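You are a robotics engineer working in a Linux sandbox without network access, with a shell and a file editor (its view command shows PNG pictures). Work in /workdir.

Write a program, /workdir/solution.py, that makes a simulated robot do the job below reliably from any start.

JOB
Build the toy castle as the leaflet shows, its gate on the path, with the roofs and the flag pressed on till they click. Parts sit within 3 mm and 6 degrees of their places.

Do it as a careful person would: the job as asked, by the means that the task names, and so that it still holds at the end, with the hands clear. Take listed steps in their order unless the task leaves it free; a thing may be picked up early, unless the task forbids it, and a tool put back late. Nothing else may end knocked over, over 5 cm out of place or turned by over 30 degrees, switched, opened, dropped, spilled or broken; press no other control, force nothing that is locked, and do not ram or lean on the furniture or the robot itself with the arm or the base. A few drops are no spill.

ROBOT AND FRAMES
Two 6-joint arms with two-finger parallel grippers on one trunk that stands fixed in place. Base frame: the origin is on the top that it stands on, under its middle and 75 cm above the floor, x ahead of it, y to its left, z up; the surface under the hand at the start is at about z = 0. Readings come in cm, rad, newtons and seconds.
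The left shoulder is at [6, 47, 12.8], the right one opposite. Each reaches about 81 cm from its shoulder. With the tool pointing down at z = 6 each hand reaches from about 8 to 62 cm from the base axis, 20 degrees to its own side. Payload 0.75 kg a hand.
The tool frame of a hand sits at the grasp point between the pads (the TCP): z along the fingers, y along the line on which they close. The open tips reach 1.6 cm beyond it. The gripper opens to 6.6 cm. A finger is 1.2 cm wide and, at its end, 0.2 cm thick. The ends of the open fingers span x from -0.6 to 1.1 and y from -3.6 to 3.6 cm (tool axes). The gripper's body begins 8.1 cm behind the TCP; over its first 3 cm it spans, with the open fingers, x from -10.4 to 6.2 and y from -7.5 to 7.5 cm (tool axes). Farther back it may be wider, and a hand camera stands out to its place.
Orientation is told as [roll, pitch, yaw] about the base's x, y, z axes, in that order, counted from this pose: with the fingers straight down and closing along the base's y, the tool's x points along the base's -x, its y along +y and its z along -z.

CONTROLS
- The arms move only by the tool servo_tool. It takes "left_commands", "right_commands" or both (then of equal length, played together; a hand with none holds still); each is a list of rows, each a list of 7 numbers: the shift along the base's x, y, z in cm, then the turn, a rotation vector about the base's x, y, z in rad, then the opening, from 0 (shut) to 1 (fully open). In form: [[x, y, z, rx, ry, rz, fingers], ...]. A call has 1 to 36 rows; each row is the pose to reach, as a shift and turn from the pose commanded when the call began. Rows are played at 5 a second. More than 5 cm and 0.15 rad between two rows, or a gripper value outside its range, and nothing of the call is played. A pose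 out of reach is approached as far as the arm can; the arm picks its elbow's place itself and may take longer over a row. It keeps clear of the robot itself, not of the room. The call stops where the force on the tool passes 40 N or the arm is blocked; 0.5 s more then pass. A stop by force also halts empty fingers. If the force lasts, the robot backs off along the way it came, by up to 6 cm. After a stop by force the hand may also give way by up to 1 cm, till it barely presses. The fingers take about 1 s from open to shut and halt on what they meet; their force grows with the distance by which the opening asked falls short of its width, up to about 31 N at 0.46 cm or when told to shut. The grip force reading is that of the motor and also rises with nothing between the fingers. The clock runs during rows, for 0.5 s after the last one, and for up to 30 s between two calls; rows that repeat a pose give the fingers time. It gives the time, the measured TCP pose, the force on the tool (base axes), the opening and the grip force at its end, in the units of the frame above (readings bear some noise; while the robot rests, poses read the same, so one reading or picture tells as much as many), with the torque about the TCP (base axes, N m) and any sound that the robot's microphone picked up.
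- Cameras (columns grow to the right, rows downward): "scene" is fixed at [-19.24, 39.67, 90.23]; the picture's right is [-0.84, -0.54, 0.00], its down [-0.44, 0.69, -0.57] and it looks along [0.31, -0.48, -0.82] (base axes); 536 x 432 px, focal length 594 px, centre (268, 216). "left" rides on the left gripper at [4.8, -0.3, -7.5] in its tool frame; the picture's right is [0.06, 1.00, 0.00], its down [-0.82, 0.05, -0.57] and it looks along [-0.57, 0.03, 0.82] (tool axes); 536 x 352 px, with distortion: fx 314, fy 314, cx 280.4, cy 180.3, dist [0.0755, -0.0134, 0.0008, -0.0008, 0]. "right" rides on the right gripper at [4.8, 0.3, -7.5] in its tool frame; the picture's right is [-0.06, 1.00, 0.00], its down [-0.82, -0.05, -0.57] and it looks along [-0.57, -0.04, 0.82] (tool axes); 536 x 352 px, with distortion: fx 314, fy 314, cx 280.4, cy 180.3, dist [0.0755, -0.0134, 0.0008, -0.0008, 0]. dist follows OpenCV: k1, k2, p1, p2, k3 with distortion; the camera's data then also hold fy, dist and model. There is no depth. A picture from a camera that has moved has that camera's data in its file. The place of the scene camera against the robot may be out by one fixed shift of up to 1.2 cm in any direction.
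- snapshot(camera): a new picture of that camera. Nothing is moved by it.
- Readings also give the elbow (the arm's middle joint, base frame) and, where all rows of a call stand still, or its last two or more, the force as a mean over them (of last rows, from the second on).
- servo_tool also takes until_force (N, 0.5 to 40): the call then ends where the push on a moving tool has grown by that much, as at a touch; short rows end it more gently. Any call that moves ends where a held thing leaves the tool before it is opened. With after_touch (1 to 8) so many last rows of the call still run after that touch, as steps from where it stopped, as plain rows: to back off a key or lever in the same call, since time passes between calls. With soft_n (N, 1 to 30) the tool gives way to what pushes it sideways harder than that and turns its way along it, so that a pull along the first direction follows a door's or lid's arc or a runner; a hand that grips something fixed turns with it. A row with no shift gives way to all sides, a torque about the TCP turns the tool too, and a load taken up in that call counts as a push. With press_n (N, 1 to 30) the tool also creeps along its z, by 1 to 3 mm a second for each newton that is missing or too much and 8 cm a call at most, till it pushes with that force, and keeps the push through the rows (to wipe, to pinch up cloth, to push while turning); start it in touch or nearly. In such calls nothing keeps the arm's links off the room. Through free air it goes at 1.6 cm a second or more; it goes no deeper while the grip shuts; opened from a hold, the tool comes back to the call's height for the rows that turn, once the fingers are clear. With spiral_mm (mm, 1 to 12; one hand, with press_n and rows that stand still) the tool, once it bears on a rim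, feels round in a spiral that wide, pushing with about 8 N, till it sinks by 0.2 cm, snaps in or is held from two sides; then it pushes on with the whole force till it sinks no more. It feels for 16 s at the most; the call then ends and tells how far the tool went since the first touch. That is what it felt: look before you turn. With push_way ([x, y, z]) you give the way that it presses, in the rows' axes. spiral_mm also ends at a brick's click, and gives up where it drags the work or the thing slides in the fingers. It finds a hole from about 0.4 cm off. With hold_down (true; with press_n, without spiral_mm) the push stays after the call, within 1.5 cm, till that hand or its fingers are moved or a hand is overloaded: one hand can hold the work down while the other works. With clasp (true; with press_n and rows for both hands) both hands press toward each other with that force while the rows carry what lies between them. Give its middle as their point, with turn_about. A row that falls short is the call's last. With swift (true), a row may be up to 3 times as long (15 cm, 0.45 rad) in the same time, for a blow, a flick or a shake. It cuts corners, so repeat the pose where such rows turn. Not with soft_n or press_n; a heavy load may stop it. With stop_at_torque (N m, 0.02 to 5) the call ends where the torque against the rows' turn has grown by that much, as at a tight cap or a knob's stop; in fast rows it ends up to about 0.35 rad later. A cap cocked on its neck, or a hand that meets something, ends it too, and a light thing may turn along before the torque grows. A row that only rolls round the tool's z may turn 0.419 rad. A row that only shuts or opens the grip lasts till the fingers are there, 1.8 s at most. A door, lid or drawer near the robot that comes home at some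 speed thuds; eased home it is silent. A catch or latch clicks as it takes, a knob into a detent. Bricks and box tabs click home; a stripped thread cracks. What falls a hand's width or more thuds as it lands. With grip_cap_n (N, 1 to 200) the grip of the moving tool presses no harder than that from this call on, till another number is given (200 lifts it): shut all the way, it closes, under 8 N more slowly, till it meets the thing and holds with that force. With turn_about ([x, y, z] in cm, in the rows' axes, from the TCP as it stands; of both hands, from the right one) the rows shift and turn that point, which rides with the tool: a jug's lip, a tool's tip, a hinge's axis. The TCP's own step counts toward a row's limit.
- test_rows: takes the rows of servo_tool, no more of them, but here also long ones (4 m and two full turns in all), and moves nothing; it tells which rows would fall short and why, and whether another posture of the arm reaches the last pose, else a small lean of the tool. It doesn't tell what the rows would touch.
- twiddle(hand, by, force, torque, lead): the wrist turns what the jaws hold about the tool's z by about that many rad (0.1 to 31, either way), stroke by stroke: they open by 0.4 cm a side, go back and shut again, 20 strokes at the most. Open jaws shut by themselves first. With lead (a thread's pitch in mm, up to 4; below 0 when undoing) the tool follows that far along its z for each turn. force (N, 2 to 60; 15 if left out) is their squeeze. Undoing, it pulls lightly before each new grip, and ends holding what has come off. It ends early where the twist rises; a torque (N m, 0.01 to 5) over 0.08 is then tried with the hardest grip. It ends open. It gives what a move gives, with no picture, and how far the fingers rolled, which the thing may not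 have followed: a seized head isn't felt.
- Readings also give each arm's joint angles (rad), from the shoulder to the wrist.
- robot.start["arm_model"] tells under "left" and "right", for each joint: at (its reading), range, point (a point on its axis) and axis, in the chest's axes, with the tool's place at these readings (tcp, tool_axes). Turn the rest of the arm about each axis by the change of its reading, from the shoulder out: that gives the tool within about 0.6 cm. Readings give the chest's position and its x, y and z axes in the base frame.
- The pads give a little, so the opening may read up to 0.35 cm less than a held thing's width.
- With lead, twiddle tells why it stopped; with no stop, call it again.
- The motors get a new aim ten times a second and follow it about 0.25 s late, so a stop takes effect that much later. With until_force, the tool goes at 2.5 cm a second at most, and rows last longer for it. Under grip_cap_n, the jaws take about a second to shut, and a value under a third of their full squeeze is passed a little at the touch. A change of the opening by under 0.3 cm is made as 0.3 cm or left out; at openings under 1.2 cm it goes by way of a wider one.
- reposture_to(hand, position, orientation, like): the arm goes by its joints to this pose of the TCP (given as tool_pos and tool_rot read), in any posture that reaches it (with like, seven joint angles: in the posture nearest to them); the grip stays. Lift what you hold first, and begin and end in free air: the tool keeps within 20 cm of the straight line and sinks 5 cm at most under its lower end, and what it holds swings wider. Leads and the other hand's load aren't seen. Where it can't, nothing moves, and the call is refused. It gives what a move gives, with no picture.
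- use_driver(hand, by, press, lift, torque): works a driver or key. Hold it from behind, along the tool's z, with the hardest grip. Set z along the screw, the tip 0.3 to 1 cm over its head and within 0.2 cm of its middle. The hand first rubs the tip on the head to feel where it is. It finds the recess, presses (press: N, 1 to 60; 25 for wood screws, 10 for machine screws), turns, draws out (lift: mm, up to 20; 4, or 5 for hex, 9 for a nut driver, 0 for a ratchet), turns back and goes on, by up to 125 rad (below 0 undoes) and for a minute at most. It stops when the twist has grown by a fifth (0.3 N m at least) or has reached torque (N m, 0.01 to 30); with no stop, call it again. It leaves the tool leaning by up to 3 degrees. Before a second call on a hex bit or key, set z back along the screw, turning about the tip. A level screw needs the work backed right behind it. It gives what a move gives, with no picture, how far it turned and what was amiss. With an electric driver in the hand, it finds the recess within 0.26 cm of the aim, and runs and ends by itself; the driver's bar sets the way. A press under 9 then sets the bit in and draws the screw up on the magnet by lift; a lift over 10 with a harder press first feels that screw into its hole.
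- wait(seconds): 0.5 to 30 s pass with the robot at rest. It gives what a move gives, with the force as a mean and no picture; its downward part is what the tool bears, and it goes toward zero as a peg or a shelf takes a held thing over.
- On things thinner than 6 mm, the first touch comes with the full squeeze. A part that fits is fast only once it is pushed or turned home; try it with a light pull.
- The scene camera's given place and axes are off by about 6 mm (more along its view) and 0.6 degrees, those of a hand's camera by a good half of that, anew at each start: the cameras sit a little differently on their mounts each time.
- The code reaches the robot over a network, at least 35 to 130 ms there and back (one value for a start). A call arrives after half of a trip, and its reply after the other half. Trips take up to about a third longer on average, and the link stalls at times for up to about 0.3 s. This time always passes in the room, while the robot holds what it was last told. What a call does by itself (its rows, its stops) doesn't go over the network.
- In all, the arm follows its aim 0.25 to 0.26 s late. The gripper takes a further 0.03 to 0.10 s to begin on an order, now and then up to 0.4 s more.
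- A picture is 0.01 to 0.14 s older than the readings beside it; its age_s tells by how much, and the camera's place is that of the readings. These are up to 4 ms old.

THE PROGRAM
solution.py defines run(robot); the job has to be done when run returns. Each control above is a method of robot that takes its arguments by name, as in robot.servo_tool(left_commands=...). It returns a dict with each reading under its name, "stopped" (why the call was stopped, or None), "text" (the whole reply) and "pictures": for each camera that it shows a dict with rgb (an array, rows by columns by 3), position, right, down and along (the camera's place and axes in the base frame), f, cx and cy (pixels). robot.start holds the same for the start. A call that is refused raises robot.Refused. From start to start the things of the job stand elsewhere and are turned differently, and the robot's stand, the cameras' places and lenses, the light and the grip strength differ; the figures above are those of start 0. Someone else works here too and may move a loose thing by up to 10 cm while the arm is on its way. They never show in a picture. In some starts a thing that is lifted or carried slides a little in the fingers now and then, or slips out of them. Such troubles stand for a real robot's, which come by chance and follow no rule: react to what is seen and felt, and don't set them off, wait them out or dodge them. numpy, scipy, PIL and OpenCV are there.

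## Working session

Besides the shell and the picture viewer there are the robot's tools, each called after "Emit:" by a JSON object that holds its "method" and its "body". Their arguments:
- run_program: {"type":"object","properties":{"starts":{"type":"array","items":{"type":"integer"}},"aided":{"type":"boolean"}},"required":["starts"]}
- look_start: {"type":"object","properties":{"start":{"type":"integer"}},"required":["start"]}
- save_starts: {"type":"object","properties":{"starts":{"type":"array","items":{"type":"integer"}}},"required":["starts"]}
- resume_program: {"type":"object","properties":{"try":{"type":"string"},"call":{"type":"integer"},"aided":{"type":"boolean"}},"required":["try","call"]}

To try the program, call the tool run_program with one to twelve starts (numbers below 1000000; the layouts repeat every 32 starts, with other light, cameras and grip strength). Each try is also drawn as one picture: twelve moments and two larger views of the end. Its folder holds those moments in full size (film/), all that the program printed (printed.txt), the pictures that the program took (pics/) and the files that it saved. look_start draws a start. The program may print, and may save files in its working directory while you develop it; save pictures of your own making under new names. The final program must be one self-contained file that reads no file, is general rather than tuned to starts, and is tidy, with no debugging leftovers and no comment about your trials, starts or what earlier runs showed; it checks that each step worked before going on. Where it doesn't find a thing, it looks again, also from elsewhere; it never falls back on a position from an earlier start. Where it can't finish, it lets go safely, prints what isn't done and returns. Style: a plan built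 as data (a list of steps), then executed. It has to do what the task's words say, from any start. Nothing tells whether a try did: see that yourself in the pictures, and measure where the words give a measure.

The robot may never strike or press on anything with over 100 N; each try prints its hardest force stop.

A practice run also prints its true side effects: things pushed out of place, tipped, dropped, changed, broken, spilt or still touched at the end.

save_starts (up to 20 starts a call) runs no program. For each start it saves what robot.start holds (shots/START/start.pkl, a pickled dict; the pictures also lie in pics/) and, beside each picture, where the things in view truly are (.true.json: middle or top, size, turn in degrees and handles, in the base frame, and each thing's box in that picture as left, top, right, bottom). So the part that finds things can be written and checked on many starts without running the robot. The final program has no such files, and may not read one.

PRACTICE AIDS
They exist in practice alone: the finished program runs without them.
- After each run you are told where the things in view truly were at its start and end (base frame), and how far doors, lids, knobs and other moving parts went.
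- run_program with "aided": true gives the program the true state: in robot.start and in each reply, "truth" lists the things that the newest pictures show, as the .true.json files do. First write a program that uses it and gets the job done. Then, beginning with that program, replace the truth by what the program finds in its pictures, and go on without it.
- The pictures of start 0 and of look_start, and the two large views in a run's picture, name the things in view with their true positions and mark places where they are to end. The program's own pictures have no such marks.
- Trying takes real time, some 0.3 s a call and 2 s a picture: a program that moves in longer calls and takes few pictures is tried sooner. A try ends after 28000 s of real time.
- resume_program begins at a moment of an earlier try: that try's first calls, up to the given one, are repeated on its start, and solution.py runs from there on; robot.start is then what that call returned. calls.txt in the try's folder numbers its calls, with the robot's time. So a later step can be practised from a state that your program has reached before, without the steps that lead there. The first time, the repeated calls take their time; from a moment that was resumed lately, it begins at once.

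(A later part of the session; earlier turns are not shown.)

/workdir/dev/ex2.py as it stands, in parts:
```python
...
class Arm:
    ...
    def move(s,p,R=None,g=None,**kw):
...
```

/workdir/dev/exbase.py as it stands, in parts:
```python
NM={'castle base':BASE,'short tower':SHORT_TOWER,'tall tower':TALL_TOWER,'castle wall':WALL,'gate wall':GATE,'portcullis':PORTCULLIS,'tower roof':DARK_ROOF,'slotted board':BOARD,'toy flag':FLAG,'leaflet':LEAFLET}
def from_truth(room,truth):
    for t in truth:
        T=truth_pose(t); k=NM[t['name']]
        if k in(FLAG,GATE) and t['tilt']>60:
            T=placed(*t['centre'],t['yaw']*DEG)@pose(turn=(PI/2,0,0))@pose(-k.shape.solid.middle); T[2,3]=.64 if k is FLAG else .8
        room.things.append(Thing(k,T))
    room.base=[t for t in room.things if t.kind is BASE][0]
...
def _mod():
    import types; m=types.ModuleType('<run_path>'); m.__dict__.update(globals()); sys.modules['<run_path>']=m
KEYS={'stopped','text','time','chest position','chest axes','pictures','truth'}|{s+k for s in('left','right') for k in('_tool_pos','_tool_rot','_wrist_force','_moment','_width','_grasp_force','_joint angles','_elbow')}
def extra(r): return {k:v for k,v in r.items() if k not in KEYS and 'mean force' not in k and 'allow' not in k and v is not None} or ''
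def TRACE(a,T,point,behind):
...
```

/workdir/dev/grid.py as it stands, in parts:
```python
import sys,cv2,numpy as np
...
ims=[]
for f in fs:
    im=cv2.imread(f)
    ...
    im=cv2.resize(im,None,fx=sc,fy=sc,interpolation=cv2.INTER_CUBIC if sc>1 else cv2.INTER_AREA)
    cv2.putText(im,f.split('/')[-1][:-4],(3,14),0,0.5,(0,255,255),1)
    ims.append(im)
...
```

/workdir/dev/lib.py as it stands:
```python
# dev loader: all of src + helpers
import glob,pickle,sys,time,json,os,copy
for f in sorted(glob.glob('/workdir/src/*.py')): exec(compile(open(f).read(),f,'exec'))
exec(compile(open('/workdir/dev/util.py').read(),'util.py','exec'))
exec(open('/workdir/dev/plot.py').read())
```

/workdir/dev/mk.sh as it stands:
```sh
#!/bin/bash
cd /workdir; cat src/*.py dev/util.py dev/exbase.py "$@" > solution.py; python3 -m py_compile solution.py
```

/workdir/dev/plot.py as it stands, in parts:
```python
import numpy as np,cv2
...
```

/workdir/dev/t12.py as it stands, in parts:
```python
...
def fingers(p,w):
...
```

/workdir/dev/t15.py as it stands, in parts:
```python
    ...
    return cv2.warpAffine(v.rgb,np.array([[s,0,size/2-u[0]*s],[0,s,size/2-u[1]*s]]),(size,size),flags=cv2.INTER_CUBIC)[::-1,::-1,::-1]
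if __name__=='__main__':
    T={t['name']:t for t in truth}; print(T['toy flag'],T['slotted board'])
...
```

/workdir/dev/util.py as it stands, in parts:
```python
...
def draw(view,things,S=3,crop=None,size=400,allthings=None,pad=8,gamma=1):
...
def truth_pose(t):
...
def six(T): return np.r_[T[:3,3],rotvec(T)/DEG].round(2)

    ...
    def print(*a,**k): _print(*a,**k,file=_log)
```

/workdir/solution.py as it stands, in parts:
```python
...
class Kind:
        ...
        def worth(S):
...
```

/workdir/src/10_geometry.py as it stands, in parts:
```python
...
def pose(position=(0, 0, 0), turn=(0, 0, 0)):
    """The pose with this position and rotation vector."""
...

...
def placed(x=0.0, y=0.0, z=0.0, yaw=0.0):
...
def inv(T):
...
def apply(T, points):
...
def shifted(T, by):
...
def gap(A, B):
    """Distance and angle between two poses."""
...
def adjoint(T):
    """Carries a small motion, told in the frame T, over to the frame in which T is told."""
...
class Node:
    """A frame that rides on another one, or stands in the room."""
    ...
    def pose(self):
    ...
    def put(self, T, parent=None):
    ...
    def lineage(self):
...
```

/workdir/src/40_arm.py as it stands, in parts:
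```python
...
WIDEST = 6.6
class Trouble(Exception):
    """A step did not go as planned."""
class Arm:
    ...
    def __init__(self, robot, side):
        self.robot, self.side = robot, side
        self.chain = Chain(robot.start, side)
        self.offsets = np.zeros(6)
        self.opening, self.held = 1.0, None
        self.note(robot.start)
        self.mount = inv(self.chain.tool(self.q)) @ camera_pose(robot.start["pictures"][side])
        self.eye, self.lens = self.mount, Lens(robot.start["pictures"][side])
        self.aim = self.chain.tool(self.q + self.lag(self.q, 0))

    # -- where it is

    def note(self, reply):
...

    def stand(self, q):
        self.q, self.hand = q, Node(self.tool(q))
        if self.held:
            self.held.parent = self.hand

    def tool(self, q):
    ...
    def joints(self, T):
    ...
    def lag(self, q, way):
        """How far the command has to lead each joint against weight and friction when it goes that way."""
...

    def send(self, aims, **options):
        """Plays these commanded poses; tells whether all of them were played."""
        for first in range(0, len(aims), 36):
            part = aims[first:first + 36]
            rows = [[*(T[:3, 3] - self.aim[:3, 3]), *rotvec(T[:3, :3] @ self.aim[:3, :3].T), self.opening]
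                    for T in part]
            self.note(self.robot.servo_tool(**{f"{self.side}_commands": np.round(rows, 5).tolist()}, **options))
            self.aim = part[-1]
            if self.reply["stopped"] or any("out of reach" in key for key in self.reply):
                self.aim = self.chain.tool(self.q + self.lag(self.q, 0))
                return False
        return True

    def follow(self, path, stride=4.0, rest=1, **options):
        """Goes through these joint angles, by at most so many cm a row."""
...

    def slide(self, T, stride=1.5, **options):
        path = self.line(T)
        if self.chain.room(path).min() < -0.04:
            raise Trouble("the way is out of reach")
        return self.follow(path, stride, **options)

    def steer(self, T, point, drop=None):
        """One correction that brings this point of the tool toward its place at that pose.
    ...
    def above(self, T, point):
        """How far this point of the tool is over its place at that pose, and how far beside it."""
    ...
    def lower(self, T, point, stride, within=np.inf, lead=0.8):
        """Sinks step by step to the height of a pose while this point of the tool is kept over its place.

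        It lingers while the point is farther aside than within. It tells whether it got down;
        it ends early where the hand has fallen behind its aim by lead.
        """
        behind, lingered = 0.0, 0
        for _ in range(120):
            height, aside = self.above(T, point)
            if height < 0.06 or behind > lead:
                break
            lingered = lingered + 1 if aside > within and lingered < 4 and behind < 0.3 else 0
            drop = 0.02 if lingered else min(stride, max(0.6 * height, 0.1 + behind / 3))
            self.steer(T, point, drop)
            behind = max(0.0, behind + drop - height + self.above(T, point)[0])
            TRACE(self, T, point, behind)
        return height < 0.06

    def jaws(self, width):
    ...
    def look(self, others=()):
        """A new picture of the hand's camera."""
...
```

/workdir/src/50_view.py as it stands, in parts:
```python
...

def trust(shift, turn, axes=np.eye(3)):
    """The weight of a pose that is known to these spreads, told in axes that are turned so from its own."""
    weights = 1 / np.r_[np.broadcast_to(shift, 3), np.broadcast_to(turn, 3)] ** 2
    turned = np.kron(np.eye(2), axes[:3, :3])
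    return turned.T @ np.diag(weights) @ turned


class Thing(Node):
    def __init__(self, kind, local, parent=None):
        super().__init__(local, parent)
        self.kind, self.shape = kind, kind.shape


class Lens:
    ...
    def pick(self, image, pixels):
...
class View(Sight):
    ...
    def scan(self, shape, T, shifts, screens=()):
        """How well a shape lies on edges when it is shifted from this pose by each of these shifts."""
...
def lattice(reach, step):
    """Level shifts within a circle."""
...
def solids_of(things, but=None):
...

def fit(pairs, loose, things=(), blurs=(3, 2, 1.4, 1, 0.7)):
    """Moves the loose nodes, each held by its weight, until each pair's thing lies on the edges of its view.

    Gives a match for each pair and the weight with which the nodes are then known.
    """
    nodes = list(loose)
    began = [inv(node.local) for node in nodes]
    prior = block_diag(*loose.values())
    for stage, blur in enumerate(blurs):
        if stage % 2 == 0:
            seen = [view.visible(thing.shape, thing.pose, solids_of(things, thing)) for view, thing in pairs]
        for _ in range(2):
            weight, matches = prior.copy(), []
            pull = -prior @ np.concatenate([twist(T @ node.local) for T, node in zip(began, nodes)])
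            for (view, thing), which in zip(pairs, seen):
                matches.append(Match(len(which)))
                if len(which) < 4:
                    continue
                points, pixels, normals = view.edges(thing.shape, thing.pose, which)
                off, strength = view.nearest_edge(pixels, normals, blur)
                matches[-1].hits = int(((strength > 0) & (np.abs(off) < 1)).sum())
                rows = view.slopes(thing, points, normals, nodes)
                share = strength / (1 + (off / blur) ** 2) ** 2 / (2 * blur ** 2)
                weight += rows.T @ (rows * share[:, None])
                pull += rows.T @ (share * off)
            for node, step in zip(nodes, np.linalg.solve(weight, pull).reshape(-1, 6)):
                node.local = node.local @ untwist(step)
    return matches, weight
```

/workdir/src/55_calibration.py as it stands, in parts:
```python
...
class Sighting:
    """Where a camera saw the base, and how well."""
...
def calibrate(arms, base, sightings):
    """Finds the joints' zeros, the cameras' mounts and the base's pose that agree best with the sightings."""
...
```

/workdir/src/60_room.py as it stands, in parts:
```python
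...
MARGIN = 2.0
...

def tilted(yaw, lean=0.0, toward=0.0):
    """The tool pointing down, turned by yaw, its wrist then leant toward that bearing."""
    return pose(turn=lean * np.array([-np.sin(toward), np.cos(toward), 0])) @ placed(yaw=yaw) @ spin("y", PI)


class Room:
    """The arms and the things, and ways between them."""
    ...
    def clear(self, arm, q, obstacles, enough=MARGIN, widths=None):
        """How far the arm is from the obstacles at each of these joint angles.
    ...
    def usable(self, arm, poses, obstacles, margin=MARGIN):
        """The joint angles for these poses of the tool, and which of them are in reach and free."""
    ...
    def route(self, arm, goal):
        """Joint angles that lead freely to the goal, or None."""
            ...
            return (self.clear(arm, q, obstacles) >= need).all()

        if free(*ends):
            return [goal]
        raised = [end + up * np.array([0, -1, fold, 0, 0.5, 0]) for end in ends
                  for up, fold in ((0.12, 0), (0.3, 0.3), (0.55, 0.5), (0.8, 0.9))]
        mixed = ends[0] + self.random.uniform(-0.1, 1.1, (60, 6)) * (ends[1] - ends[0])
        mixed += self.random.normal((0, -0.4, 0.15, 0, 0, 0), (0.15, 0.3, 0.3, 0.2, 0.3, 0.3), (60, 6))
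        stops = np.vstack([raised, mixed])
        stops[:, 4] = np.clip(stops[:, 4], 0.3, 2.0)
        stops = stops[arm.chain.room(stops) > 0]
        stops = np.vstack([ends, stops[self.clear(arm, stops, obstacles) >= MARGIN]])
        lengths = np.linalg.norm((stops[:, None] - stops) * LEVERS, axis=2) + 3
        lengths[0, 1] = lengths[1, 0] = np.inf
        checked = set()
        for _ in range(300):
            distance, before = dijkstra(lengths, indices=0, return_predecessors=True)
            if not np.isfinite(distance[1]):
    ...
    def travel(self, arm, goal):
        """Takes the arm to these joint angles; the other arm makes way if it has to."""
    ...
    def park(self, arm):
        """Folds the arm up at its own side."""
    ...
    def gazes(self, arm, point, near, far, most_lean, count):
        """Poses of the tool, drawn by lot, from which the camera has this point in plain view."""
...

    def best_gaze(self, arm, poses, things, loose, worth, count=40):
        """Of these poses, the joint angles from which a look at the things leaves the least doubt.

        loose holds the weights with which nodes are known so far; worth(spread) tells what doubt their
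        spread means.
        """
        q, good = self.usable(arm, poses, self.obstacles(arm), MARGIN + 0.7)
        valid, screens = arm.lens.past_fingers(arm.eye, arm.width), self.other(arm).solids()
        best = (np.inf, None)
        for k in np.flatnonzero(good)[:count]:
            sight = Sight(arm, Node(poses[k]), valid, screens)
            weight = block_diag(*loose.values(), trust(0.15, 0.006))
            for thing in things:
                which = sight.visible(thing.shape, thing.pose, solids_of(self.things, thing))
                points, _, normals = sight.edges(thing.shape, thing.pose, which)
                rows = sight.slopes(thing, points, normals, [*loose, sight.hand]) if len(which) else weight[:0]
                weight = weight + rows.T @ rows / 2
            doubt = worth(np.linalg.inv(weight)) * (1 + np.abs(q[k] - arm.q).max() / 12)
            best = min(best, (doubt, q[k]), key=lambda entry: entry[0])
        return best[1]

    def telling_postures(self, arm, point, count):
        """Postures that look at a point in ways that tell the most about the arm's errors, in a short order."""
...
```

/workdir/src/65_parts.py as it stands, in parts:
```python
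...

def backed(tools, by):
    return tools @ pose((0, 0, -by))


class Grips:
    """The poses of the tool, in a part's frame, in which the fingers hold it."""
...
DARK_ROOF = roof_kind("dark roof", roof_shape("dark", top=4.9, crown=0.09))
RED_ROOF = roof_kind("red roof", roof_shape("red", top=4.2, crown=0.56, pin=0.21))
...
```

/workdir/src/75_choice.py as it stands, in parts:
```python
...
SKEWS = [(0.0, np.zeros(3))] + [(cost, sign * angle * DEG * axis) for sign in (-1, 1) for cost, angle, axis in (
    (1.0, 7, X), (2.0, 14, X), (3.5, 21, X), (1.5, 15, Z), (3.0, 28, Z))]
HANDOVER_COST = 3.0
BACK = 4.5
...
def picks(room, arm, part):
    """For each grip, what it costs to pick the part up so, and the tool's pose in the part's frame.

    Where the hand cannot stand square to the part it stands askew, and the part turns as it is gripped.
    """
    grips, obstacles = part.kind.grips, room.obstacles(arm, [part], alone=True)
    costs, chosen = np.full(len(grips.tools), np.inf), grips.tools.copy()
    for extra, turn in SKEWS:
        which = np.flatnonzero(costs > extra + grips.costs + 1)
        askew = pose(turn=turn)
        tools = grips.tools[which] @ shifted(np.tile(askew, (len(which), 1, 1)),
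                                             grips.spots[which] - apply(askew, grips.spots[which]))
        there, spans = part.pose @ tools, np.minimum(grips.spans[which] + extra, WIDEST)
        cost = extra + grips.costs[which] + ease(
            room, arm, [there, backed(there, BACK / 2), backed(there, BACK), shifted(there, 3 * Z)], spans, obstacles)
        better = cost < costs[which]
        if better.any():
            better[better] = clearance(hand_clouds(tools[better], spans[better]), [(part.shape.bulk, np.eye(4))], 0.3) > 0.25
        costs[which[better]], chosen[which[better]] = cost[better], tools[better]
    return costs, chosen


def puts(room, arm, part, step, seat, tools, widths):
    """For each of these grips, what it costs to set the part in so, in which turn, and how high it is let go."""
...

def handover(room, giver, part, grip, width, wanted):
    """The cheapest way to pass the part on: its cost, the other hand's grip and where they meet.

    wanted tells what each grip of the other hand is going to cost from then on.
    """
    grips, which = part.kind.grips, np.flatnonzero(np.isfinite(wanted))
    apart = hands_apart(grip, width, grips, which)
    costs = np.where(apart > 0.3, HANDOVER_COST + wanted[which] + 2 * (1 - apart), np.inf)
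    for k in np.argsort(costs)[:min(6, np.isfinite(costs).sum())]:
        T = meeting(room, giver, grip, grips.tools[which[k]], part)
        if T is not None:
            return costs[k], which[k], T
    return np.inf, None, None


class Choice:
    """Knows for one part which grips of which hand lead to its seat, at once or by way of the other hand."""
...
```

```bash
cd /workdir; python3 - <<'E'
s=open('src/40_arm.py').read()
s=s.replace("            TRACE(self, T, point, behind)\n","            TRACE(self, T, point, behind)  #DEV\n")
s=s.replace('''                self.aim = self.chain.tool(self.q + self.lag(self.q, 0))
                return False
        return True
''','''                self.relax()
                return False
        return True

    def relax(self):
        """Takes the aim back to where the hand is, from the next move on."""
        self.eased = self.chain.tool(self.q + self.lag(self.q, 0))
''') if 0 else s
s=s.replace('''        self.aim = self.chain.tool(self.q + self.lag(self.q, 0))

    # -- where''','''        self.aim = self.idle_aim()

    # -- where''')
s=s.replace("                self.aim = self.chain.tool(self.q + self.lag(self.q, 0))\n","                self.aim = self.idle_aim()\n")
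s=s.replace('''    def send(self''','''    def idle_aim(self):
        """The aim at which the arm stays where it is and presses on nothing."""
        return self.chain.tool(self.q + self.lag(self.q, 0))

    def send(self''')
s=s.replace('''    def stand(self, q):
        self.q, self.hand = q, Node(self.tool(q))
        if self.held:
            self.held.parent = self.hand
''','''    def stand(self, q):
        self.q, self.hand = q, Node(self.tool(q))
        if self.held:
            self.held.parent = self.hand
''')
s=s.replace('''        return self.follow(path, stride, **options)
''','''        if not self.follow(path, stride):
            raise Trouble(f"the {self.side} arm was stopped: {self.reply['stopped'] or 'out of reach'}")
''').replace("def slide(self, T, stride=1.5, **options)","def slide(self, T, stride=1.5)")
open('src/40_arm.py','w').write(s)
s=open('src/50_view.py').read()
a=s.index('def trust('); b=s.index('class Thing')
s=s[:a]+'''def trust(shift, turn, T=np.eye(4)):
    """The weight of a pose that is known to these spreads, told in a frame in which it stands at T."""
    weights = 1 / np.r_[np.broadcast_to(shift, 3), np.broadcast_to(turn, 3)] ** 2
    return adjoint(T).T @ np.diag(weights) @ adjoint(T)


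'''+s[b:]
s=s.replace('''def fit(pairs''','''def turned_about(T, point, turn):
    """The pose turned by this rotation vector about a point of the room."""
    return shifted(pose(turn=turn) @ shifted(T, -point), point)


def seek(views, thing, poses, shifts, things):
    """Puts the thing where it lies best on the views' edges, among these poses with these shifts."""
    screens = solids_of(things, thing)
    scores = np.array([sum(view.scan(thing.shape, T, shifts, screens) for view in views) for T in poses])
    which, shift = np.unravel_index(scores.argmax(), scores.shape)
    thing.put(shifted(poses[which], shifts[shift]), thing.parent)
    return scores.max() / len(views)


def motion(thing, point, nodes):
    """How a point of the room that rides on the thing moves when these nodes move."""
    rows = np.zeros((3, len(nodes), 6))
    for node in thing.lineage():
        if node in nodes:
            rows[:, nodes.index(node)] = adjoint(shifted(node.pose, -point))[:3]
    return rows.reshape(3, -1)


def fit(pairs''')
open('src/50_view.py','w').write(s)
s=open('src/75_choice.py').read()
s=s.replace("for extra, turn in SKEWS:","for extra, turn in SKEWS if part.parent is None else SKEWS[:1]:")
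s=s.replace("""Where the hand cannot stand square to the part it stands askew, and the part turns as it is gripped.""","""Where the hand cannot stand square to a free part it stands askew, and the part turns as it is gripped.""")
open('src/75_choice.py','w').write(s)
E
cat > src/80_builder.py <<'E'


# ---------------------------------------------------------------- building

PLACES = {"base": np.eye(4), **{step.name: step.place for step in PLAN}}
LOOKOUTS = ((4, 10), (3, 12), (2, 8), (4, 14), (0, 10), (0, 14), (0, 7), (0, BACK))
WIDE_FIT = (6, 4, 3, 2, 1.4, 1, 0.7)


def in_grip(part):
    """How well a part's pose in the fingers is known."""
    return trust((0.3, 0.06, 0.3), (0.025, 0.1, 0.025), part.local)


class Builder:
    """Takes the parts and sets them in."""

    def __init__(self, room):
        self.room, self.built = room, {"base": room.base}

    def seat(self, step):
        """Where a part has to go, as the parts that take it in stand now."""
        nominal = self.room.base.pose @ step.place
        spots = np.array([spot + height * Z for _, spot, height in step.guides])
        found = np.array([apply(inv(nominal) @ self.built[name].pose @ inv(PLACES[name]) @ step.place, spot)
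                          for (name, _, _), spot in zip(step.guides, spots)])
        a, b = (points[:, :2] - points[:, :2].mean(axis=0) for points in (spots, found))
        turn = placed(yaw=np.arctan2((a[:, 0] * b[:, 1] - a[:, 1] * b[:, 0]).sum(), (a * b).sum() + 1e-6))
        return nominal @ shifted(turn, (found - apply(turn, spots)).mean(axis=0))

    # -- taking

    def face(self, arm, part, tool):
        """Looks at a part from before its grip and finds its pose anew."""
        room = self.room
        if arm.opening < 1:
            arm.jaws(WIDEST)
        poses = np.array([part.pose @ tool @ pose((aside, 0, -back)) for aside, back in LOOKOUTS])
        obstacles = room.obstacles(arm, alone=not room.other(arm).held)
        for margin in (MARGIN, 0.3):
            q, good = room.usable(arm, poses, obstacles, margin)
            if good.any():
                break
        else:
            raise Trouble(f"no way to look at the {part.kind.name}")
        room.travel(arm, q[good][0])
        view, before = room.look(arm), part.pose
        seek([view], part, [part.pose], lattice(1.2, 0.12), room.things)
        tilt = 0.02 if room.other(arm).held is not part else 0.04
        match, = fit([(view, part)], {part: trust(0.3, (tilt, tilt, 0.1), shifted(part.pose, -part.pose[:3, 3]))},
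                     room.things)[0]
        SHOW("face", [view], [part], room, match, six(inv(before) @ part.pose))  #DEV
        if match.share < 0.4:
            raise Trouble(f"the {part.kind.name} is not where it was")

    def grip(self, arm, part, k, tool):
        """Shuts the fingers on a part."""
        grips, there = part.kind.grips, part.pose @ tool
        askew = gap(tool, grips.tools[k])[1] > 0.01
        arm.jaws(min(grips.spans[k] + 2 * askew, WIDEST))
        arm.slide(shifted(backed(there, BACK), 0.3 * Z), 3.0)
        arm.slide(shifted(backed(there, 1.5), 0.4 * Z))
        arm.steer(shifted(backed(there, 1.5), 0.4 * Z), grips.spots[k], 0.0)
        arm.slide(shifted(there, 0.35 * Z))
        arm.lower(there, grips.spots[k], 0.2, within=0.1, lead=0.5)
        arm.jaws(0.0)
        print("   gripped", arm.width, grips.widths[k], six(inv(there) @ arm.hand.pose), arm.force, extra(arm.reply))  #DEV
        if not -0.35 < arm.width - grips.widths[k] < 0.3:
            raise Trouble(f"the grip on the {part.kind.name} failed")
        arm.held, part.parent, part.local = part, arm.hand, inv(grips.tools[k])

    def check_grip(self, arm):
        """Finds how the part sits in the fingers."""
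        part, view, before = arm.held, self.room.look(arm), arm.held.local
        hand = arm.hand.pose
        poses = [turned_about(part.pose, apply(hand, (0.25, 0, 1.0)), angle * hand[:3, 1]) for angle in np.arange(-4, 5) * 0.05]
        seek([view], part, poses, lattice(0.8, 0.08) @ hand[:3, [0, 2, 1]].T, self.room.things)
        match, = fit([(view, part)], {part: in_grip(part)}, self.room.things, WIDE_FIT)[0]
        SHOW("in hand", [view], [part], self.room, match, six(part.local @ inv(before)))  #DEV

    def take(self, part, step):
        room = self.room
        cost, arm, k, tool = Choice(room, part, step, self.seat(step)).pick()
        if arm is None:
            raise Trouble(f"no grip leads from the {part.kind.name} to its place")
        print("  pick", arm.side, round(cost, 1), six(tool))  #DEV
        self.face(arm, part, tool)
        self.grip(arm, part, k, tool)
        arm.slide(shifted(arm.hand.pose, 3 * Z))
        return arm

    def pass_on(self, giver, k, T):
        """Hands the part over to the other hand."""
        room, taker, part = self.room, self.room.other(giver), giver.held
        room.travel(giver, giver.joints(T @ inv(part.local)))
        self.face(taker, part, part.kind.grips.tools[k])
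        self.grip(taker, part, k, part.kind.grips.tools[k])
        self.let_go(giver)
        return taker

    def let_go(self, arm):
        arm.held = None
        arm.send([arm.idle_aim()])
        arm.jaws(arm.width + 1.3)
        arm.slide(backed(arm.hand.pose, BACK))

    # -- setting in

    def watch(self, arm, step, anew):
        """Finds, with both cameras, how the held part stands to the parts that take it in."""
        room, part, other = self.room, arm.held, self.room.other(arm)
        guides = {name: self.built[name] for name, _, _ in step.guides}
        things = [part, *{**guides, "base": room.base}.values()]
        loose = {part: in_grip(part), room.base: trust(0.3, 0.008)}
        loose.update({guide: trust((0.06, 0.06, 0.03), (0.004, 0.004, 0.03))
                      for guide in guides.values() if guide is not room.base})
        if anew:
            spots = [(guides[name], apply(self.seat(step), spot + height * Z)) for name, spot, height in step.guides]
            known = {**loose, part: 16 * loose[part], room.base: 16 * loose[room.base]}
            rows = np.vstack([(motion(part, point, list(known)) - motion(guide, point, list(known))) * [[1], [1], [0.3]]
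                              for guide, point in spots])
            poses = room.gazes(other, np.mean([point for _, point in spots], axis=0), 16, 27, 1.2, 600)
            q = room.best_gaze(other, poses, things, known, rows)
            if q is None:
                raise Trouble("no place to watch from")
            room.travel(other, q)
        views, before = [room.look(other), room.look(arm)], inv(self.seat(step)) @ part.pose
        matches = fit(list(itertools.product(views, things)), {**loose, views[0].hand: trust(0.3, 0.01)}, room.things,
                      WIDE_FIT[1:])[0]
        SHOW("watch", views, things, room, [(m.hits, m.count) for m in matches], six(inv(self.seat(step)) @ part.pose @ inv(before)))  #DEV

    def set_in(self, arm, step, twin, short):
        room, part = self.room, arm.held

        def tool_at(height):
            return shifted(self.seat(step) @ twin, height * Z) @ inv(part.local)

        def spot_at(rim):
            spots = [spot for _, spot, height in step.guides if height == rim]
            return apply(part.local @ inv(twin), np.mean(spots, axis=0))

        rims = sorted({height for _, _, height in step.guides}, reverse=True)
        room.travel(arm, arm.joints(tool_at(rims[0] + 2.5)))
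        self.check_grip(arm)
        arm.slide(tool_at(rims[0] + 1.3))
        self.watch(arm, step, True)
        for rim in rims:
            for attempt in range(6):
                arm.lower(tool_at(rim + 0.6), spot_at(rim), 0.4)
                if arm.lower(tool_at(rim - 0.45), spot_at(rim), 0.12, within=0.05):
                    break
                print("   blocked at", arm.above(tool_at(rim), spot_at(rim)))  #DEV
                self.watch(arm, step, False)  #DEV
                arm.slide(tool_at(rim + 1.6))
                arm.slide(tool_at(rim + 1.0))
                self.watch(arm, step, attempt % 2 == 1)
            else:
                raise Trouble(f"the {step.name} does not go in")
        print("   entered")  #DEV
        arm.lower(tool_at(short + 0.3), spot_at(rims[-1]), 0.6)
        if not short:
            arm.lower(tool_at(-1.5), spot_at(rims[-1]), 0.2, lead=1.6 if step.clicks else 0.6)
        self.watch(arm, step, False)  #DEV
        print("   seated", six(inv(self.seat(step)) @ part.pose @ inv(twin)))  #DEV
        part.put(shifted(part.pose @ inv(twin), -short * Z), room.base)
        self.built[step.name] = part
        self.let_go(arm)

    def build(self, step, part):
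        arm = self.take(part, step)
        for _ in range(4):
            self.check_grip(arm)
            grip, seat = inv(part.local), self.seat(step)
            (cost,), (way,) = puts(self.room, arm, part, step, seat, grip[None], np.array([arm.width]))
            if cost > HANDOVER_COST + 2:
                choice = Choice(self.room, part, step, seat)
                further, k, T = choice.pass_on(arm, grip, arm.width, False)
                if min(cost, further) == np.inf:
                    further, k, T = choice.pass_on(arm, grip, arm.width, True)
                if further < cost:
                    print("  handover", round(further, 1), six(part.kind.grips.tools[k]), six(T))  #DEV
                    arm = self.pass_on(arm, k, T)
                    continue
            if way is None:
                break
            print("  put", round(cost, 1), way[1])  #DEV
            return self.set_in(arm, step, *way)
        raise Trouble(f"no way to bring the {step.name} to its place")
E
python3 - <<'E'
s=open('/workdir/src/60_room.py').read()
s=s.replace('def best_gaze(self, arm, poses, things, loose, worth, count=40):','def best_gaze(self, arm, poses, things, loose, wanted, count=40):')
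s=s.replace('''        loose holds the weights with which nodes are known so far; worth(spread) tells what doubt their
        spread means.
''','''        loose holds the weights with which nodes are known so far; the rows of wanted tell how
        what is to be measured changes when they move.
''')
s=s.replace("doubt = worth(np.linalg.inv(weight)) * (1","doubt = np.sqrt(np.trace(wanted @ np.linalg.inv(weight)[:-6, :-6] @ wanted.T)) * (1")
open('/workdir/src/60_room.py','w').write(s)
E
cat >> dev/exbase.py <<'E'
IMS=[]
def SHOW(tag,views,things,room,*more):
    print(f'   [{len(IMS)}] t{views[0].arm.reply["time"]:.0f}',tag,*more)
    for v in views:
        im=draw(v,things,3,things[:1],400,room.things,40 if tag=='watch' else 15); cv2.putText(im,f'{len(IMS)} {tag} {v.arm.side}',(3,14),0,.5,(0,255,255),1)
        cv2.imwrite(f'im{len(IMS):03d}.jpg',im); IMS.append(0)
def do_calibrate(room,n=6):
    base=room.base; S=[]
    for a in room.arms: a.follow([a.q+[0,-.2,0,0,.1,0]])
    for a in room.arms:
        room.park(room.other(a))
        for k,q in enumerate(room.telling_postures(a,base.pose[:3,3],n)):
            room.travel(a,q); v=room.look(a); T=base.local; base.local=T.copy()
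            s=seek([v],base,[T@placed(yaw=t) for t in (np.arange(-2,3)*.04 if k<3 else (0,))],lattice(5 if k<3 else 1.5,.25),room.things)
            m,w=fit([(v,base)],{base:trust(2,.1)},room.things,blurs=(6,4,3,2,1.4,1,.7))
            S.append(Sighting(a,v.q,inv(v.camera.pose)@base.pose,w)); base.local=T
            if m[0].share<.5: S.pop(); print('bad',m); continue
            chi=calibrate(room.arms,base,S)
    print(chi)
KN={k.name:k for k in list(NM.values())+[RED_ROOF]}
class P(pickle.Pickler):
    def persistent_id(self,o):
        if isinstance(o,Kind): return ('k',o.name)
        if isinstance(o,Shape): return ('s',[k.name for k in KN.values() if k.shape is o][0])
        if o is self.robot: return ('r',0)
class U(pickle.Unpickler):
    def persistent_load(self,p): return KN[p[1]] if p[0]=='k' else KN[p[1]].shape if p[0]=='s' else self.robot
    def find_class(self,m,n): return globals()[n] if m in('<run_path>','__main__') else super().find_class(m,n)
def save(b,name):
    _mod(); p=P(open(name,'wb')); p.robot=b.room.robot; p.dump(b); print('SAVED',name,'t',max(a.reply['time'] for a in b.room.arms))
def load(robot,name):
    u=U(open(name,'rb')); u.robot=robot; return u.load()
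E
cat > dev/ex11.py <<'E'
def run(robot):
    import traceback
    room=Room(robot); from_truth(room,robot.start['truth']); do_calibrate(room); b=Builder(room)
    for n,step in enumerate(PLAN[:10]):
        print('=====',step.name); save(b,f's{n}.pkl')
        part=[t for t in room.things if t.kind is (DARK_ROOF if step.kind is RED_ROOF else step.kind) and t not in b.built.values()][0]
        try: b.build(step,part)
        except Exception: print(traceback.format_exc()); break
E
dev/mk.sh dev/ex11.py
```

```text
(no output)
```

Emit:
{"method": "run_program", "body": {"starts": [4,18], "aided": true}}

```text
start 4: the program ran to its end; ended at 66 s after 39 calls; force stops 0; side effects: keep tower is still touched; picture: runs/016_start4/film.png
truly, at the start (base frame, cm): castle base middle [24.1, -4.9, 0.7], turned -93.0 degrees; short tower middle [36.6, 19.7, 3.9], turned -10.0 degrees; short tower middle [33.0, 9.4, 3.9], turned -179.0 degrees; tall tower middle [23.7, 16.3, 5.2], turned 114.0 degrees; castle wall middle [23.9, -31.2, 3.6], turned -95.0 degrees; castle wall middle [28.9, -31.7, 3.6], turned -95.0 degrees; gate wall middle [24.4, -19.7, 2.9], turned -27.0 degrees; portcullis middle [31.7, -42.4, 4.6], turned -95.0 degrees; tower roof middle [14.7, 14.5, 2.5], turned -110.0 degrees; tower roof middle [9.0, 22.8, 2.5], turned 89.0 degrees; tower roof middle [21.6, 32.4, 2.5], turned -132.0 degrees; toy flag middle [36.4, -18.4, 0.4], turned 72.0 degrees; leaflet middle [52.5, -14.1, 13.3], turned -89.0 degrees; slotted board middle [28.5, -35.6, 1.2], turned -95.0 degrees
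truly, at the end (base frame, cm): castle base middle [24.1, -4.9, 0.7], turned -93.0 degrees; short tower middle [36.6, 19.7, 3.9], turned -10.0 degrees; short tower middle [33.0, 9.4, 3.9], turned -179.0 degrees; tall tower middle [23.8, 16.3, 8.0], turned 114.0 degrees; castle wall middle [23.9, -31.2, 3.6], turned -95.0 degrees; castle wall middle [28.9, -31.7, 3.6], turned -95.0 degrees; gate wall middle [24.4, -19.7, 2.9], turned -27.0 degrees; portcullis middle [31.7, -42.4, 4.6], turned -95.0 degrees; tower roof middle [14.7, 14.5, 2.5], turned -110.0 degrees; tower roof middle [9.0, 22.8, 2.5], turned 89.0 degrees; tower roof middle [21.6, 32.4, 2.5], turned -132.0 degrees; toy flag middle [36.4, -18.4, 0.4], turned 72.0 degrees; leaflet middle [52.5, -14.1, 13.3], turned -89.0 degrees; slotted board middle [28.5, -35.6, 1.2], turned -95.0 degrees

start 18: the program ran to its end; ended at 141 s after 88 calls; force stops 0; side effects: none; picture: runs/016_start18/film.png
truly, at the start (base frame, cm): castle base middle [29.1, -2.4, 0.7], turned -50.0 degrees; short tower middle [29.4, 18.4, 3.9], turned -158.0 degrees; short tower middle [35.3, 31.0, 3.9], turned -148.0 degrees; tall tower middle [52.2, 39.4, 5.2], turned -12.0 degrees; castle wall middle [25.8, -32.9, 3.6], turned -86.0 degrees; castle wall middle [30.8, -32.6, 3.6], turned -86.0 degrees; gate wall middle [7.6, -27.9, 2.9], turned -29.0 degrees; portcullis middle [35.3, -42.7, 4.6], turned -86.0 degrees; tower roof middle [6.4, 14.4, 2.5], turned 22.0 degrees; tower roof middle [46.5, 17.3, 2.5], turned 154.0 degrees; tower roof middle [13.3, 24.9, 2.5], turned -19.0 degrees; toy flag middle [24.0, -20.1, 0.4], turned 46.0 degrees; leaflet middle [57.5, -18.0, 13.3], turned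 -83.0 degrees; slotted board middle [31.0, -36.5, 1.2], turned -86.0 degrees
truly, at the end (base frame, cm): castle base middle [29.1, -2.4, 0.7], turned -50.0 degrees; short tower middle [26.7, 27.4, 3.9], turned -161.0 degrees; short tower middle [35.3, 31.0, 3.9], turned -148.0 degrees; tall tower middle [33.5, 1.2, 5.7], turned -140.0 degrees; castle wall middle [25.8, -32.9, 3.6], turned -86.0 degrees; castle wall middle [30.8, -32.6, 3.6], turned -86.0 degrees; gate wall middle [7.6, -27.9, 2.9], turned -29.0 degrees; portcullis middle [35.3, -42.7, 4.6], turned -86.0 degrees; tower roof middle [6.4, 14.4, 2.5], turned 22.0 degrees; tower roof middle [46.5, 17.3, 2.5], turned 154.0 degrees; tower roof middle [13.3, 24.9, 2.5], turned -19.0 degrees; toy flag middle [24.0, -20.1, 0.4], turned 46.0 degrees; leaflet middle [57.5, -18.0, 13.3], turned -83.0 degrees; slotted board middle [31.0, -36.5, 1.2], turned -86.0 degrees
```

```bash
cd /workdir; cat runs/016_start4/log.txt runs/016_start18/log.txt | cut -c1-200
```

```text
[2.184 1.125 4.616 0.878 1.474 1.806 2.506 1.313 2.199 1.73  0.977 1.031]
===== tall tower
SAVED s0.pkl t 50.8
  pick left 1.1 [  -0.02    0.03    9.64 -148.44   85.7    19.54]
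   [0] t55 face Match(count=270, hits=228) [-0.2   0.12  0.03  0.01  0.05 -1.2 ]
       -0.1  -0.2 z   0.4 b 0.0 F [ 2. -1.  5.] [ 3. -0. -5.] 
   gripped 4.32 4.4 [-0.09  0.01  0.02  0.    0.19  0.15] [ 3.6 -2.9 11.9] 
   [1] t66 in hand Match(count=165, hits=119) [ 0.19  0.07 -0.   -0.1  -0.02  0.26]
  put 0.5 0.0
Traceback (most recent call last):
  File "solution.py", line 1680, in run
    try: b.build(step,part)
         ~~~~~~~^^^^^^^^^^^
  File "solution.py", line 1589, in build
    return self.set_in(arm, step, *way)
           ~~~~~~~~~~~^^^^^^^^^^^^^^^^^
  File "solution.py", line 1545, in set_in
    room.travel(arm, arm.joints(tool_at(rims[0] + 2.5)))
    ~~~~~~~~~~~^^^^^^^^^^^^^^^^^^^^^^^^^^^^^^^^^^^^^^^^^
  File "solution.py", line 1053, in travel
    self.park(other)
    ~~~~~~~~~^^^^^^^
  File "solution.py", line 1066, in park
    raise Trouble(f"the {arm.side} arm cannot make way")
<run_path>.Trouble: the right arm cannot make way

[1.484 1.719 2.027 1.243 1.676 2.399 0.812 1.119 1.036 1.232 1.337 1.405]
===== tall tower
SAVED s0.pkl t 63.9
  pick left 0.8 [  -0.22   -0.39    9.51 -148.44  -85.7   -19.54]
   [0] t68 face Match(count=78, hits=69) [-0.06  0.29 -0.23 -0.38 -0.1   0.3 ]
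        0.3  -0.2 z   0.3 b 0.0 F [-1. -0.  5.] [-2. -5.  1.] 
   gripped 4.32 4.4 [ 0.04  0.    0.05 -0.2   0.05 -0.19] [-6.9  1.3  1.6] 
   [1] t79 in hand Match(count=61, hits=50) [ 0.05  0.06 -0.05  0.13  0.5  -0.11]
  put 0.1 0.0
   [2] t93 in hand Match(count=85, hits=68) [-0.02 -0.    0.02  0.37 -0.27  0.44]
   [3] t98 watch [(130, 168), (111, 124), (68, 84), (50, 61)] [-0.04 -0.01  0.06  0.09  0.25  0.24]
       -2.1   1.0 z  -0.8 b 0.0 F [-7.  9. -2.] [8. 6. 1.] 
       -0.7  -0.5 z   8.6 b 0.0 F [-8. 12. -3.] [6. 6. 2.] 
        0.6  -0.1 z   8.8 b 0.4 F [-8. 10. -2.] [6. 5. 4.] 
        0.7  -0.2 z   8.8 b 0.6 F [-6.  6. -1.] [6. 5. 4.] 
        0.9  -0.2 z   8.8 b 0.8 F [-0.  0.  2.] [5. 5. 4.] 
        0.8  -0.3 z   7.2 b 0.4 F [ 3. -4.  2.] [5. 5. 5.] 
        0.6  -0.2 z   6.9 b 0.3 F [ 2. -4.  4.] [6. 5. 5.] 
       -0.0   0.1 z   5.5 b 0.0 F [ 3. -5.  3.] [6. 5. 4.] 
        0.0  -0.2 z   5.4 b 1.1 F [ 3. -4.  2.] [5. 5. 4.] 
       -0.4   0.4 z   3.0 b 0.0 F [ 4. -6.  3.] [6. 6. 6.] 
       -0.4   0.3 z   2.8 b 0.0 F [ 3. -4.  3.] [6. 6. 5.] 
       -0.5   0.4 z   2.8 b 0.2 F [-2.  3.  0.] [6. 6. 4.] 
       -0.5   0.4 z   2.8 b 0.4 F [-7. 10. -2.] [6. 6. 4.] 
       -0.4   0.3 z   2.8 b 0.6 F [-6.  8. -2.] [6. 6. 4.] 
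       -0.5   0.1 z   2.5 b 1.5 F [-9. 11. -2.] [6. 6. 5.] 
       -0.4  -0.2 z   2.2 b 2.4 F [-8. 11. -1.] [6. 6. 5.] 
       -0.3  -0.2 z   1.6 b 3.0 F [-4.  8.  0.] [6. 6. 2.] 
        0.0  -0.8 z   1.0 b 3.6 F [-4.  4.  2.] [6. 5. 2.] 
        0.0  -1.0 z   0.8 b 4.6 F [-1. -0.  4.] [4. 6. 1.] 
        0.3  -0.9 z  -1.4 b 3.6 F [ 2. -4.  3.] [3. 6. 1.] 
   entered
        0.1  -0.5 z  15.4 b 0.0 F [ 4. -6.  8.] [2. 6. 1.] 
        0.4  -0.8 z  15.2 b 1.8 F [ 6. -7. 12.] [-1.  5.  2.] 
        0.5  -1.2 z  15.2 b 3.7 F [ 4. -8. 12.] [-6.  2.  3.] 
        0.7  -1.6 z  15.2 b 5.8 F [  6. -10.  12.] [-11.  -1.   1.] 
        0.7  -1.8 z  15.2 b 7.8 F [ 1. -3.  8.] [-13.  -1.   0.] 
   [5] t98 watch [(131, 174), (105, 115), (48, 59), (37, 47)] [-0.04 -0.11  0.03 -0.71  0.37  0.43]
   seated [-0.05 -0.01  0.05 -0.16 -0.01  0.51]
===== left tower
SAVED s1.pkl t 123.2
  pick left 1.1 [   0.22    0.39    6.91   83.33 -144.33   10.97]
   [7] t131 face Match(count=97, hits=84) [-0.12 -0.2  -0.09  0.16 -0.07  0.63]
        0.5   0.6 z   0.1 b 0.1 F [ 0. -2.  4.] [ 0. -4.  3.] 
   gripped 0.0 4.4 [ 0.    0.02  0.21  0.03  0.2  -0.24] [ 0.8 -1.1  2.9] 
Traceback (most recent call last):
  File "solution.py", line 1680, in run
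    try: b.build(step,part)
         ~~~~~~~^^^^^^^^^^^
  File "solution.py", line 1572, in build
    arm = self.take(part, step)
  File "solution.py", line 1490, in take
    self.grip(arm, part, k, tool)
    ~~~~~~~~~^^^^^^^^^^^^^^^^^^^^
  File "solution.py", line 1471, in grip
    raise Trouble(f"the grip on the {part.kind.name} failed")
<run_path>.Trouble: the grip on the short tower failed
```

```bash
cd /workdir; cat > dev/t21.py <<'E'
exec(open('/workdir/dev/lib.py').read()); exec(open('/workdir/dev/exbase.py').read())
b=load(None,'runs/016_start4/s0.pkl'); room=b.room; L,R=room.arms
goal=np.array([0.15,-.45,1.85,0,1.55,0]); print(R.q,R.hand.pose[:3,3],R.tool(goal)[:3,3],R.chain.room(np.array([R.q,goal])))
print(room.clear(R,np.array([R.q,goal]),room.obstacles(R)))
print(room.route(R,goal))
E
python3 dev/t21.py; tail -8 runs/016_start4/calls.txt | cut -c1-200; python3 dev/grid.py view/a.png 4 1 runs/016_start18/im00*.jpg
```

```text
[ 1.251  0.642  0.972 -0.013  1.64   2.954] [22.452  0.019 12.421] [ 30.702 -43.482  27.786] [0.046 0.295]
[2. 2.]
[array([ 0.15, -0.45,  1.85,  0.  ,  1.55,  0.  ])]
32 58.6 s servo_tool
33 60.0 s servo_tool
34 60.8 s servo_tool
35 62.0 s servo_tool
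36 62.8 s servo_tool
37 64.5 s servo_tool
38 66.1 s servo_tool
39 66.2 s snapshot
```

View /workdir/view/a.png

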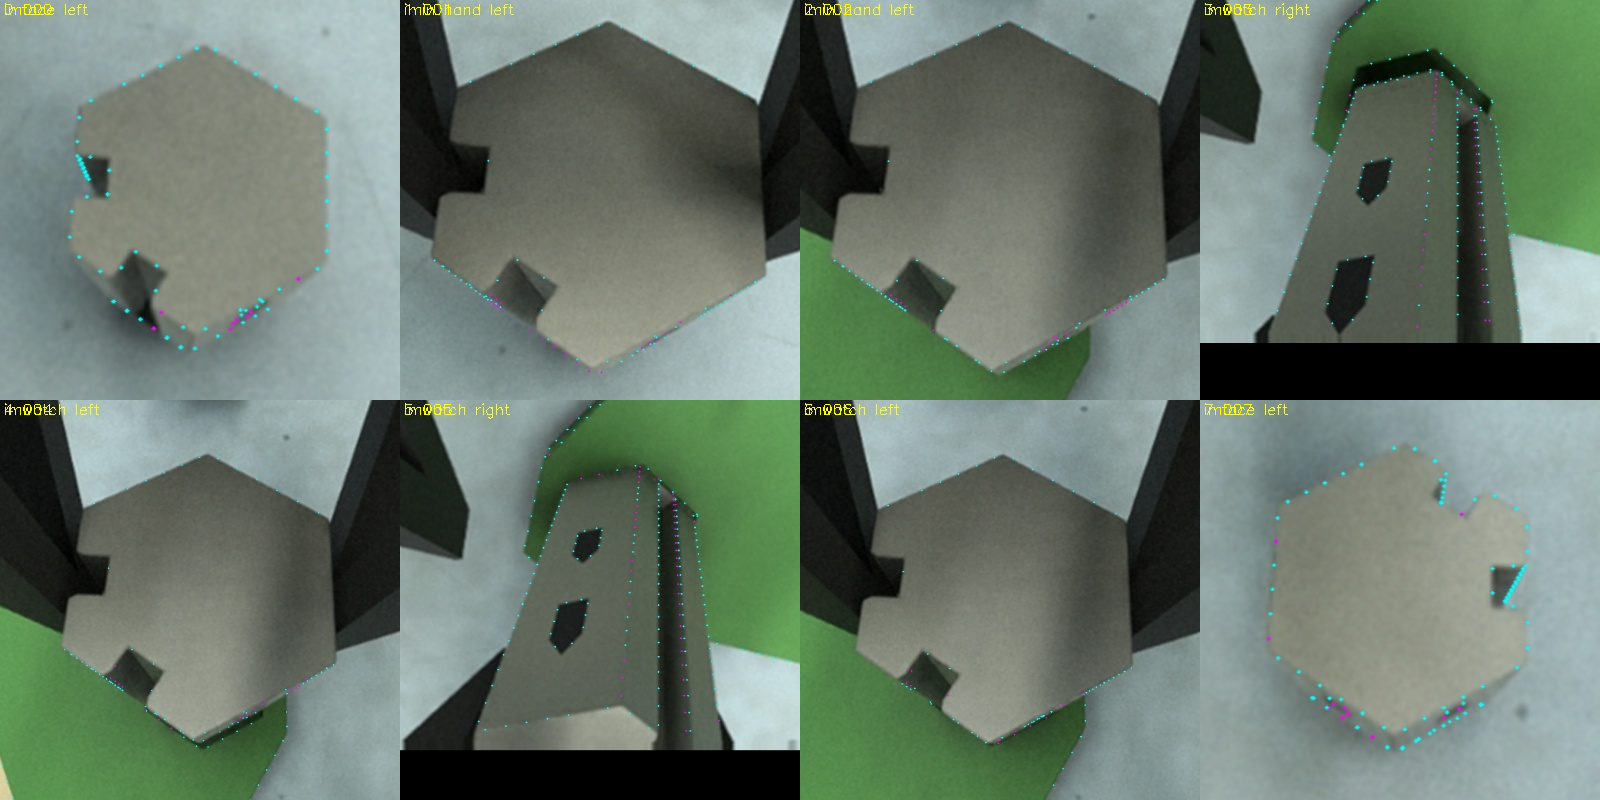

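```bash
cd /workdir; python3 - <<'E'
s=open('src/60_room.py').read()
s=s.replace('''        stops = np.vstack([raised, mixed])
''','''        drawn = arm.joints(np.array([shifted(backed(T, back), up * Z) for T in arm.tool(ends)
                                     for back, up in ((0, 4), (0, 9), (4, 0), (9, 0))]))
        stops = np.vstack([raised, drawn, mixed])
''')
s=s.replace('''def tilted(''','''def backed(tools, by):
    return tools @ pose((0, 0, -by))


def tilted(''')
open('src/60_room.py','w').write(s)
s=open('src/65_parts.py').read()
s=s.replace('''def backed(tools, by):
    return tools @ pose((0, 0, -by))


''','')
open('src/65_parts.py','w').write(s)
s=open('src/80_builder.py').read()
s=s.replace('''        self.face(arm, part, tool)
        self.grip(arm, part, k, tool)
        arm.slide(sh''','''        room.park(room.other(arm))
        self.face(arm, part, tool)
        self.grip(arm, part, k, tool)
        arm.slide(sh''')
open('src/80_builder.py','w').write(s)
E
sed -i "s/    cv2.putText(im,f.split/    if not f.endswith('jpg'): cv2.putText(im,f.split/" dev/grid.py
cat > dev/ex11.py <<'E'
def run(robot):
    import traceback
    room=Room(robot); from_truth(room,robot.start['truth']); do_calibrate(room); b=Builder(room)
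    go(b,0)
def go(b,first,last=10):
    import traceback; room=b.room; robot=room.robot
    for n,step in list(enumerate(PLAN))[first:last]:
        print('=====',step.name); save(b,f's{n}.pkl')
        part=[t for t in room.things if t.kind is (DARK_ROOF if step.kind is RED_ROOF else step.kind) and t not in b.built.values()][0]
        for tr in range(2):
            try: b.build(step,part); break
            except Exception:
                print(traceback.format_exc()[-300:])
                if any(a.held for a in room.arms) or tr: return
                a=min(room.arms,key=lambda a:a.hand.pose[2,3]); a.jaws(WIDEST); a.slide(shifted(a.hand.pose,12*Z))
                tt=robot.snapshot(camera='scene')['truth']+robot.snapshot(camera=a.side)['truth']
                c=[truth_pose(t) for t in tt if NM[t['name']] is part.kind and all(np.linalg.norm(u.pose[:2,3]-t['centre'][:2])>3 for u in room.things if u is not part and u.kind is part.kind)]
                if not c: return
                part.put(min(c,key=lambda T:gap(T,part.pose)[0]))
E
dev/mk.sh dev/ex11.py
```

```text
(no output)
```

Emit:
{"method": "run_program", "body": {"starts": [4,18], "aided": true}}

```text
start 4: the program ran to its end; ended at 129 s after 92 calls; force stops 0; side effects: keep tower is still touched; picture: runs/017_start4/film.png
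truly, at the start (base frame, cm): castle base middle [24.1, -4.9, 0.7], turned -93.0 degrees; short tower middle [36.6, 19.7, 3.9], turned -10.0 degrees; short tower middle [33.0, 9.4, 3.9], turned -179.0 degrees; tall tower middle [23.7, 16.3, 5.2], turned 114.0 degrees; castle wall middle [23.9, -31.2, 3.6], turned -95.0 degrees; castle wall middle [28.9, -31.7, 3.6], turned -95.0 degrees; gate wall middle [24.4, -19.7, 2.9], turned -27.0 degrees; portcullis middle [31.7, -42.4, 4.6], turned -95.0 degrees; tower roof middle [14.7, 14.5, 2.5], turned -110.0 degrees; tower roof middle [9.0, 22.8, 2.5], turned 89.0 degrees; tower roof middle [21.6, 32.4, 2.5], turned -132.0 degrees; toy flag middle [36.4, -18.4, 0.4], turned 72.0 degrees; leaflet middle [52.5, -14.1, 13.3], turned -89.0 degrees; slotted board middle [28.5, -35.6, 1.2], turned -95.0 degrees
truly, at the end (base frame, cm): castle base middle [24.0, -4.8, 0.7], turned -92.0 degrees; short tower middle [18.8, 2.1, 6.1], turned -63.0 degrees; short tower middle [33.0, 9.4, 3.9], turned -179.0 degrees; tall tower middle [29.6, -5.1, 5.7], turned 178.0 degrees; castle wall middle [23.9, -31.2, 3.6], turned -95.0 degrees; castle wall middle [28.9, -31.7, 3.6], turned -95.0 degrees; gate wall middle [24.4, -19.7, 2.9], turned -27.0 degrees; portcullis middle [31.7, -42.4, 4.6], turned -95.0 degrees; tower roof middle [14.7, 14.5, 2.5], turned -110.0 degrees; tower roof middle [9.0, 22.8, 2.5], turned 89.0 degrees; tower roof middle [21.6, 32.4, 2.5], turned -132.0 degrees; toy flag middle [36.4, -18.4, 0.4], turned 72.0 degrees; slotted board middle [28.5, -35.6, 1.2], turned -95.0 degrees; leaflet middle [52.5, -14.1, 13.3], turned -89.0 degrees

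start 18: the program ran to its end; ended at 604 s after 507 calls; force stops 0; side effects: keep roof is still touched; picture: runs/017_start18/film.png
truly, at the start (base frame, cm): castle base middle [29.1, -2.4, 0.7], turned -50.0 degrees; short tower middle [29.4, 18.4, 3.9], turned -158.0 degrees; short tower middle [35.3, 31.0, 3.9], turned -148.0 degrees; tall tower middle [52.2, 39.4, 5.2], turned -12.0 degrees; castle wall middle [25.8, -32.9, 3.6], turned -86.0 degrees; castle wall middle [30.8, -32.6, 3.6], turned -86.0 degrees; gate wall middle [7.6, -27.9, 2.9], turned -29.0 degrees; portcullis middle [35.3, -42.7, 4.6], turned -86.0 degrees; tower roof middle [6.4, 14.4, 2.5], turned 22.0 degrees; tower roof middle [46.5, 17.3, 2.5], turned 154.0 degrees; tower roof middle [13.3, 24.9, 2.5], turned -19.0 degrees; toy flag middle [24.0, -20.1, 0.4], turned 46.0 degrees; leaflet middle [57.5, -18.0, 13.3], turned -83.0 degrees; slotted board middle [31.0, -36.5, 1.2], turned -86.0 degrees
truly, at the end (base frame, cm): castle base middle [29.2, -2.5, 0.7], turned -50.0 degrees; short tower middle [20.8, -1.2, 4.4], turned -19.0 degrees; short tower middle [29.2, -11.1, 4.4], turned 100.0 degrees; tall tower middle [33.5, 1.1, 5.7], turned -140.0 degrees; castle wall middle [27.2, 0.0, 4.0], turned -170.0 degrees; castle wall middle [31.3, -4.9, 4.0], turned -109.0 degrees; gate wall middle [25.0, -6.1, 4.2], turned -50.0 degrees; tower roof middle [37.2, 11.2, 26.4], turned -26.0 degrees; tower roof middle [46.5, 17.3, 2.5], turned 154.0 degrees; tower roof middle [13.3, 24.9, 2.5], turned -19.0 degrees; toy flag middle [24.0, -20.1, 0.4], turned 46.0 degrees; leaflet middle [57.5, -18.0, 13.3], turned -83.0 degrees
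```

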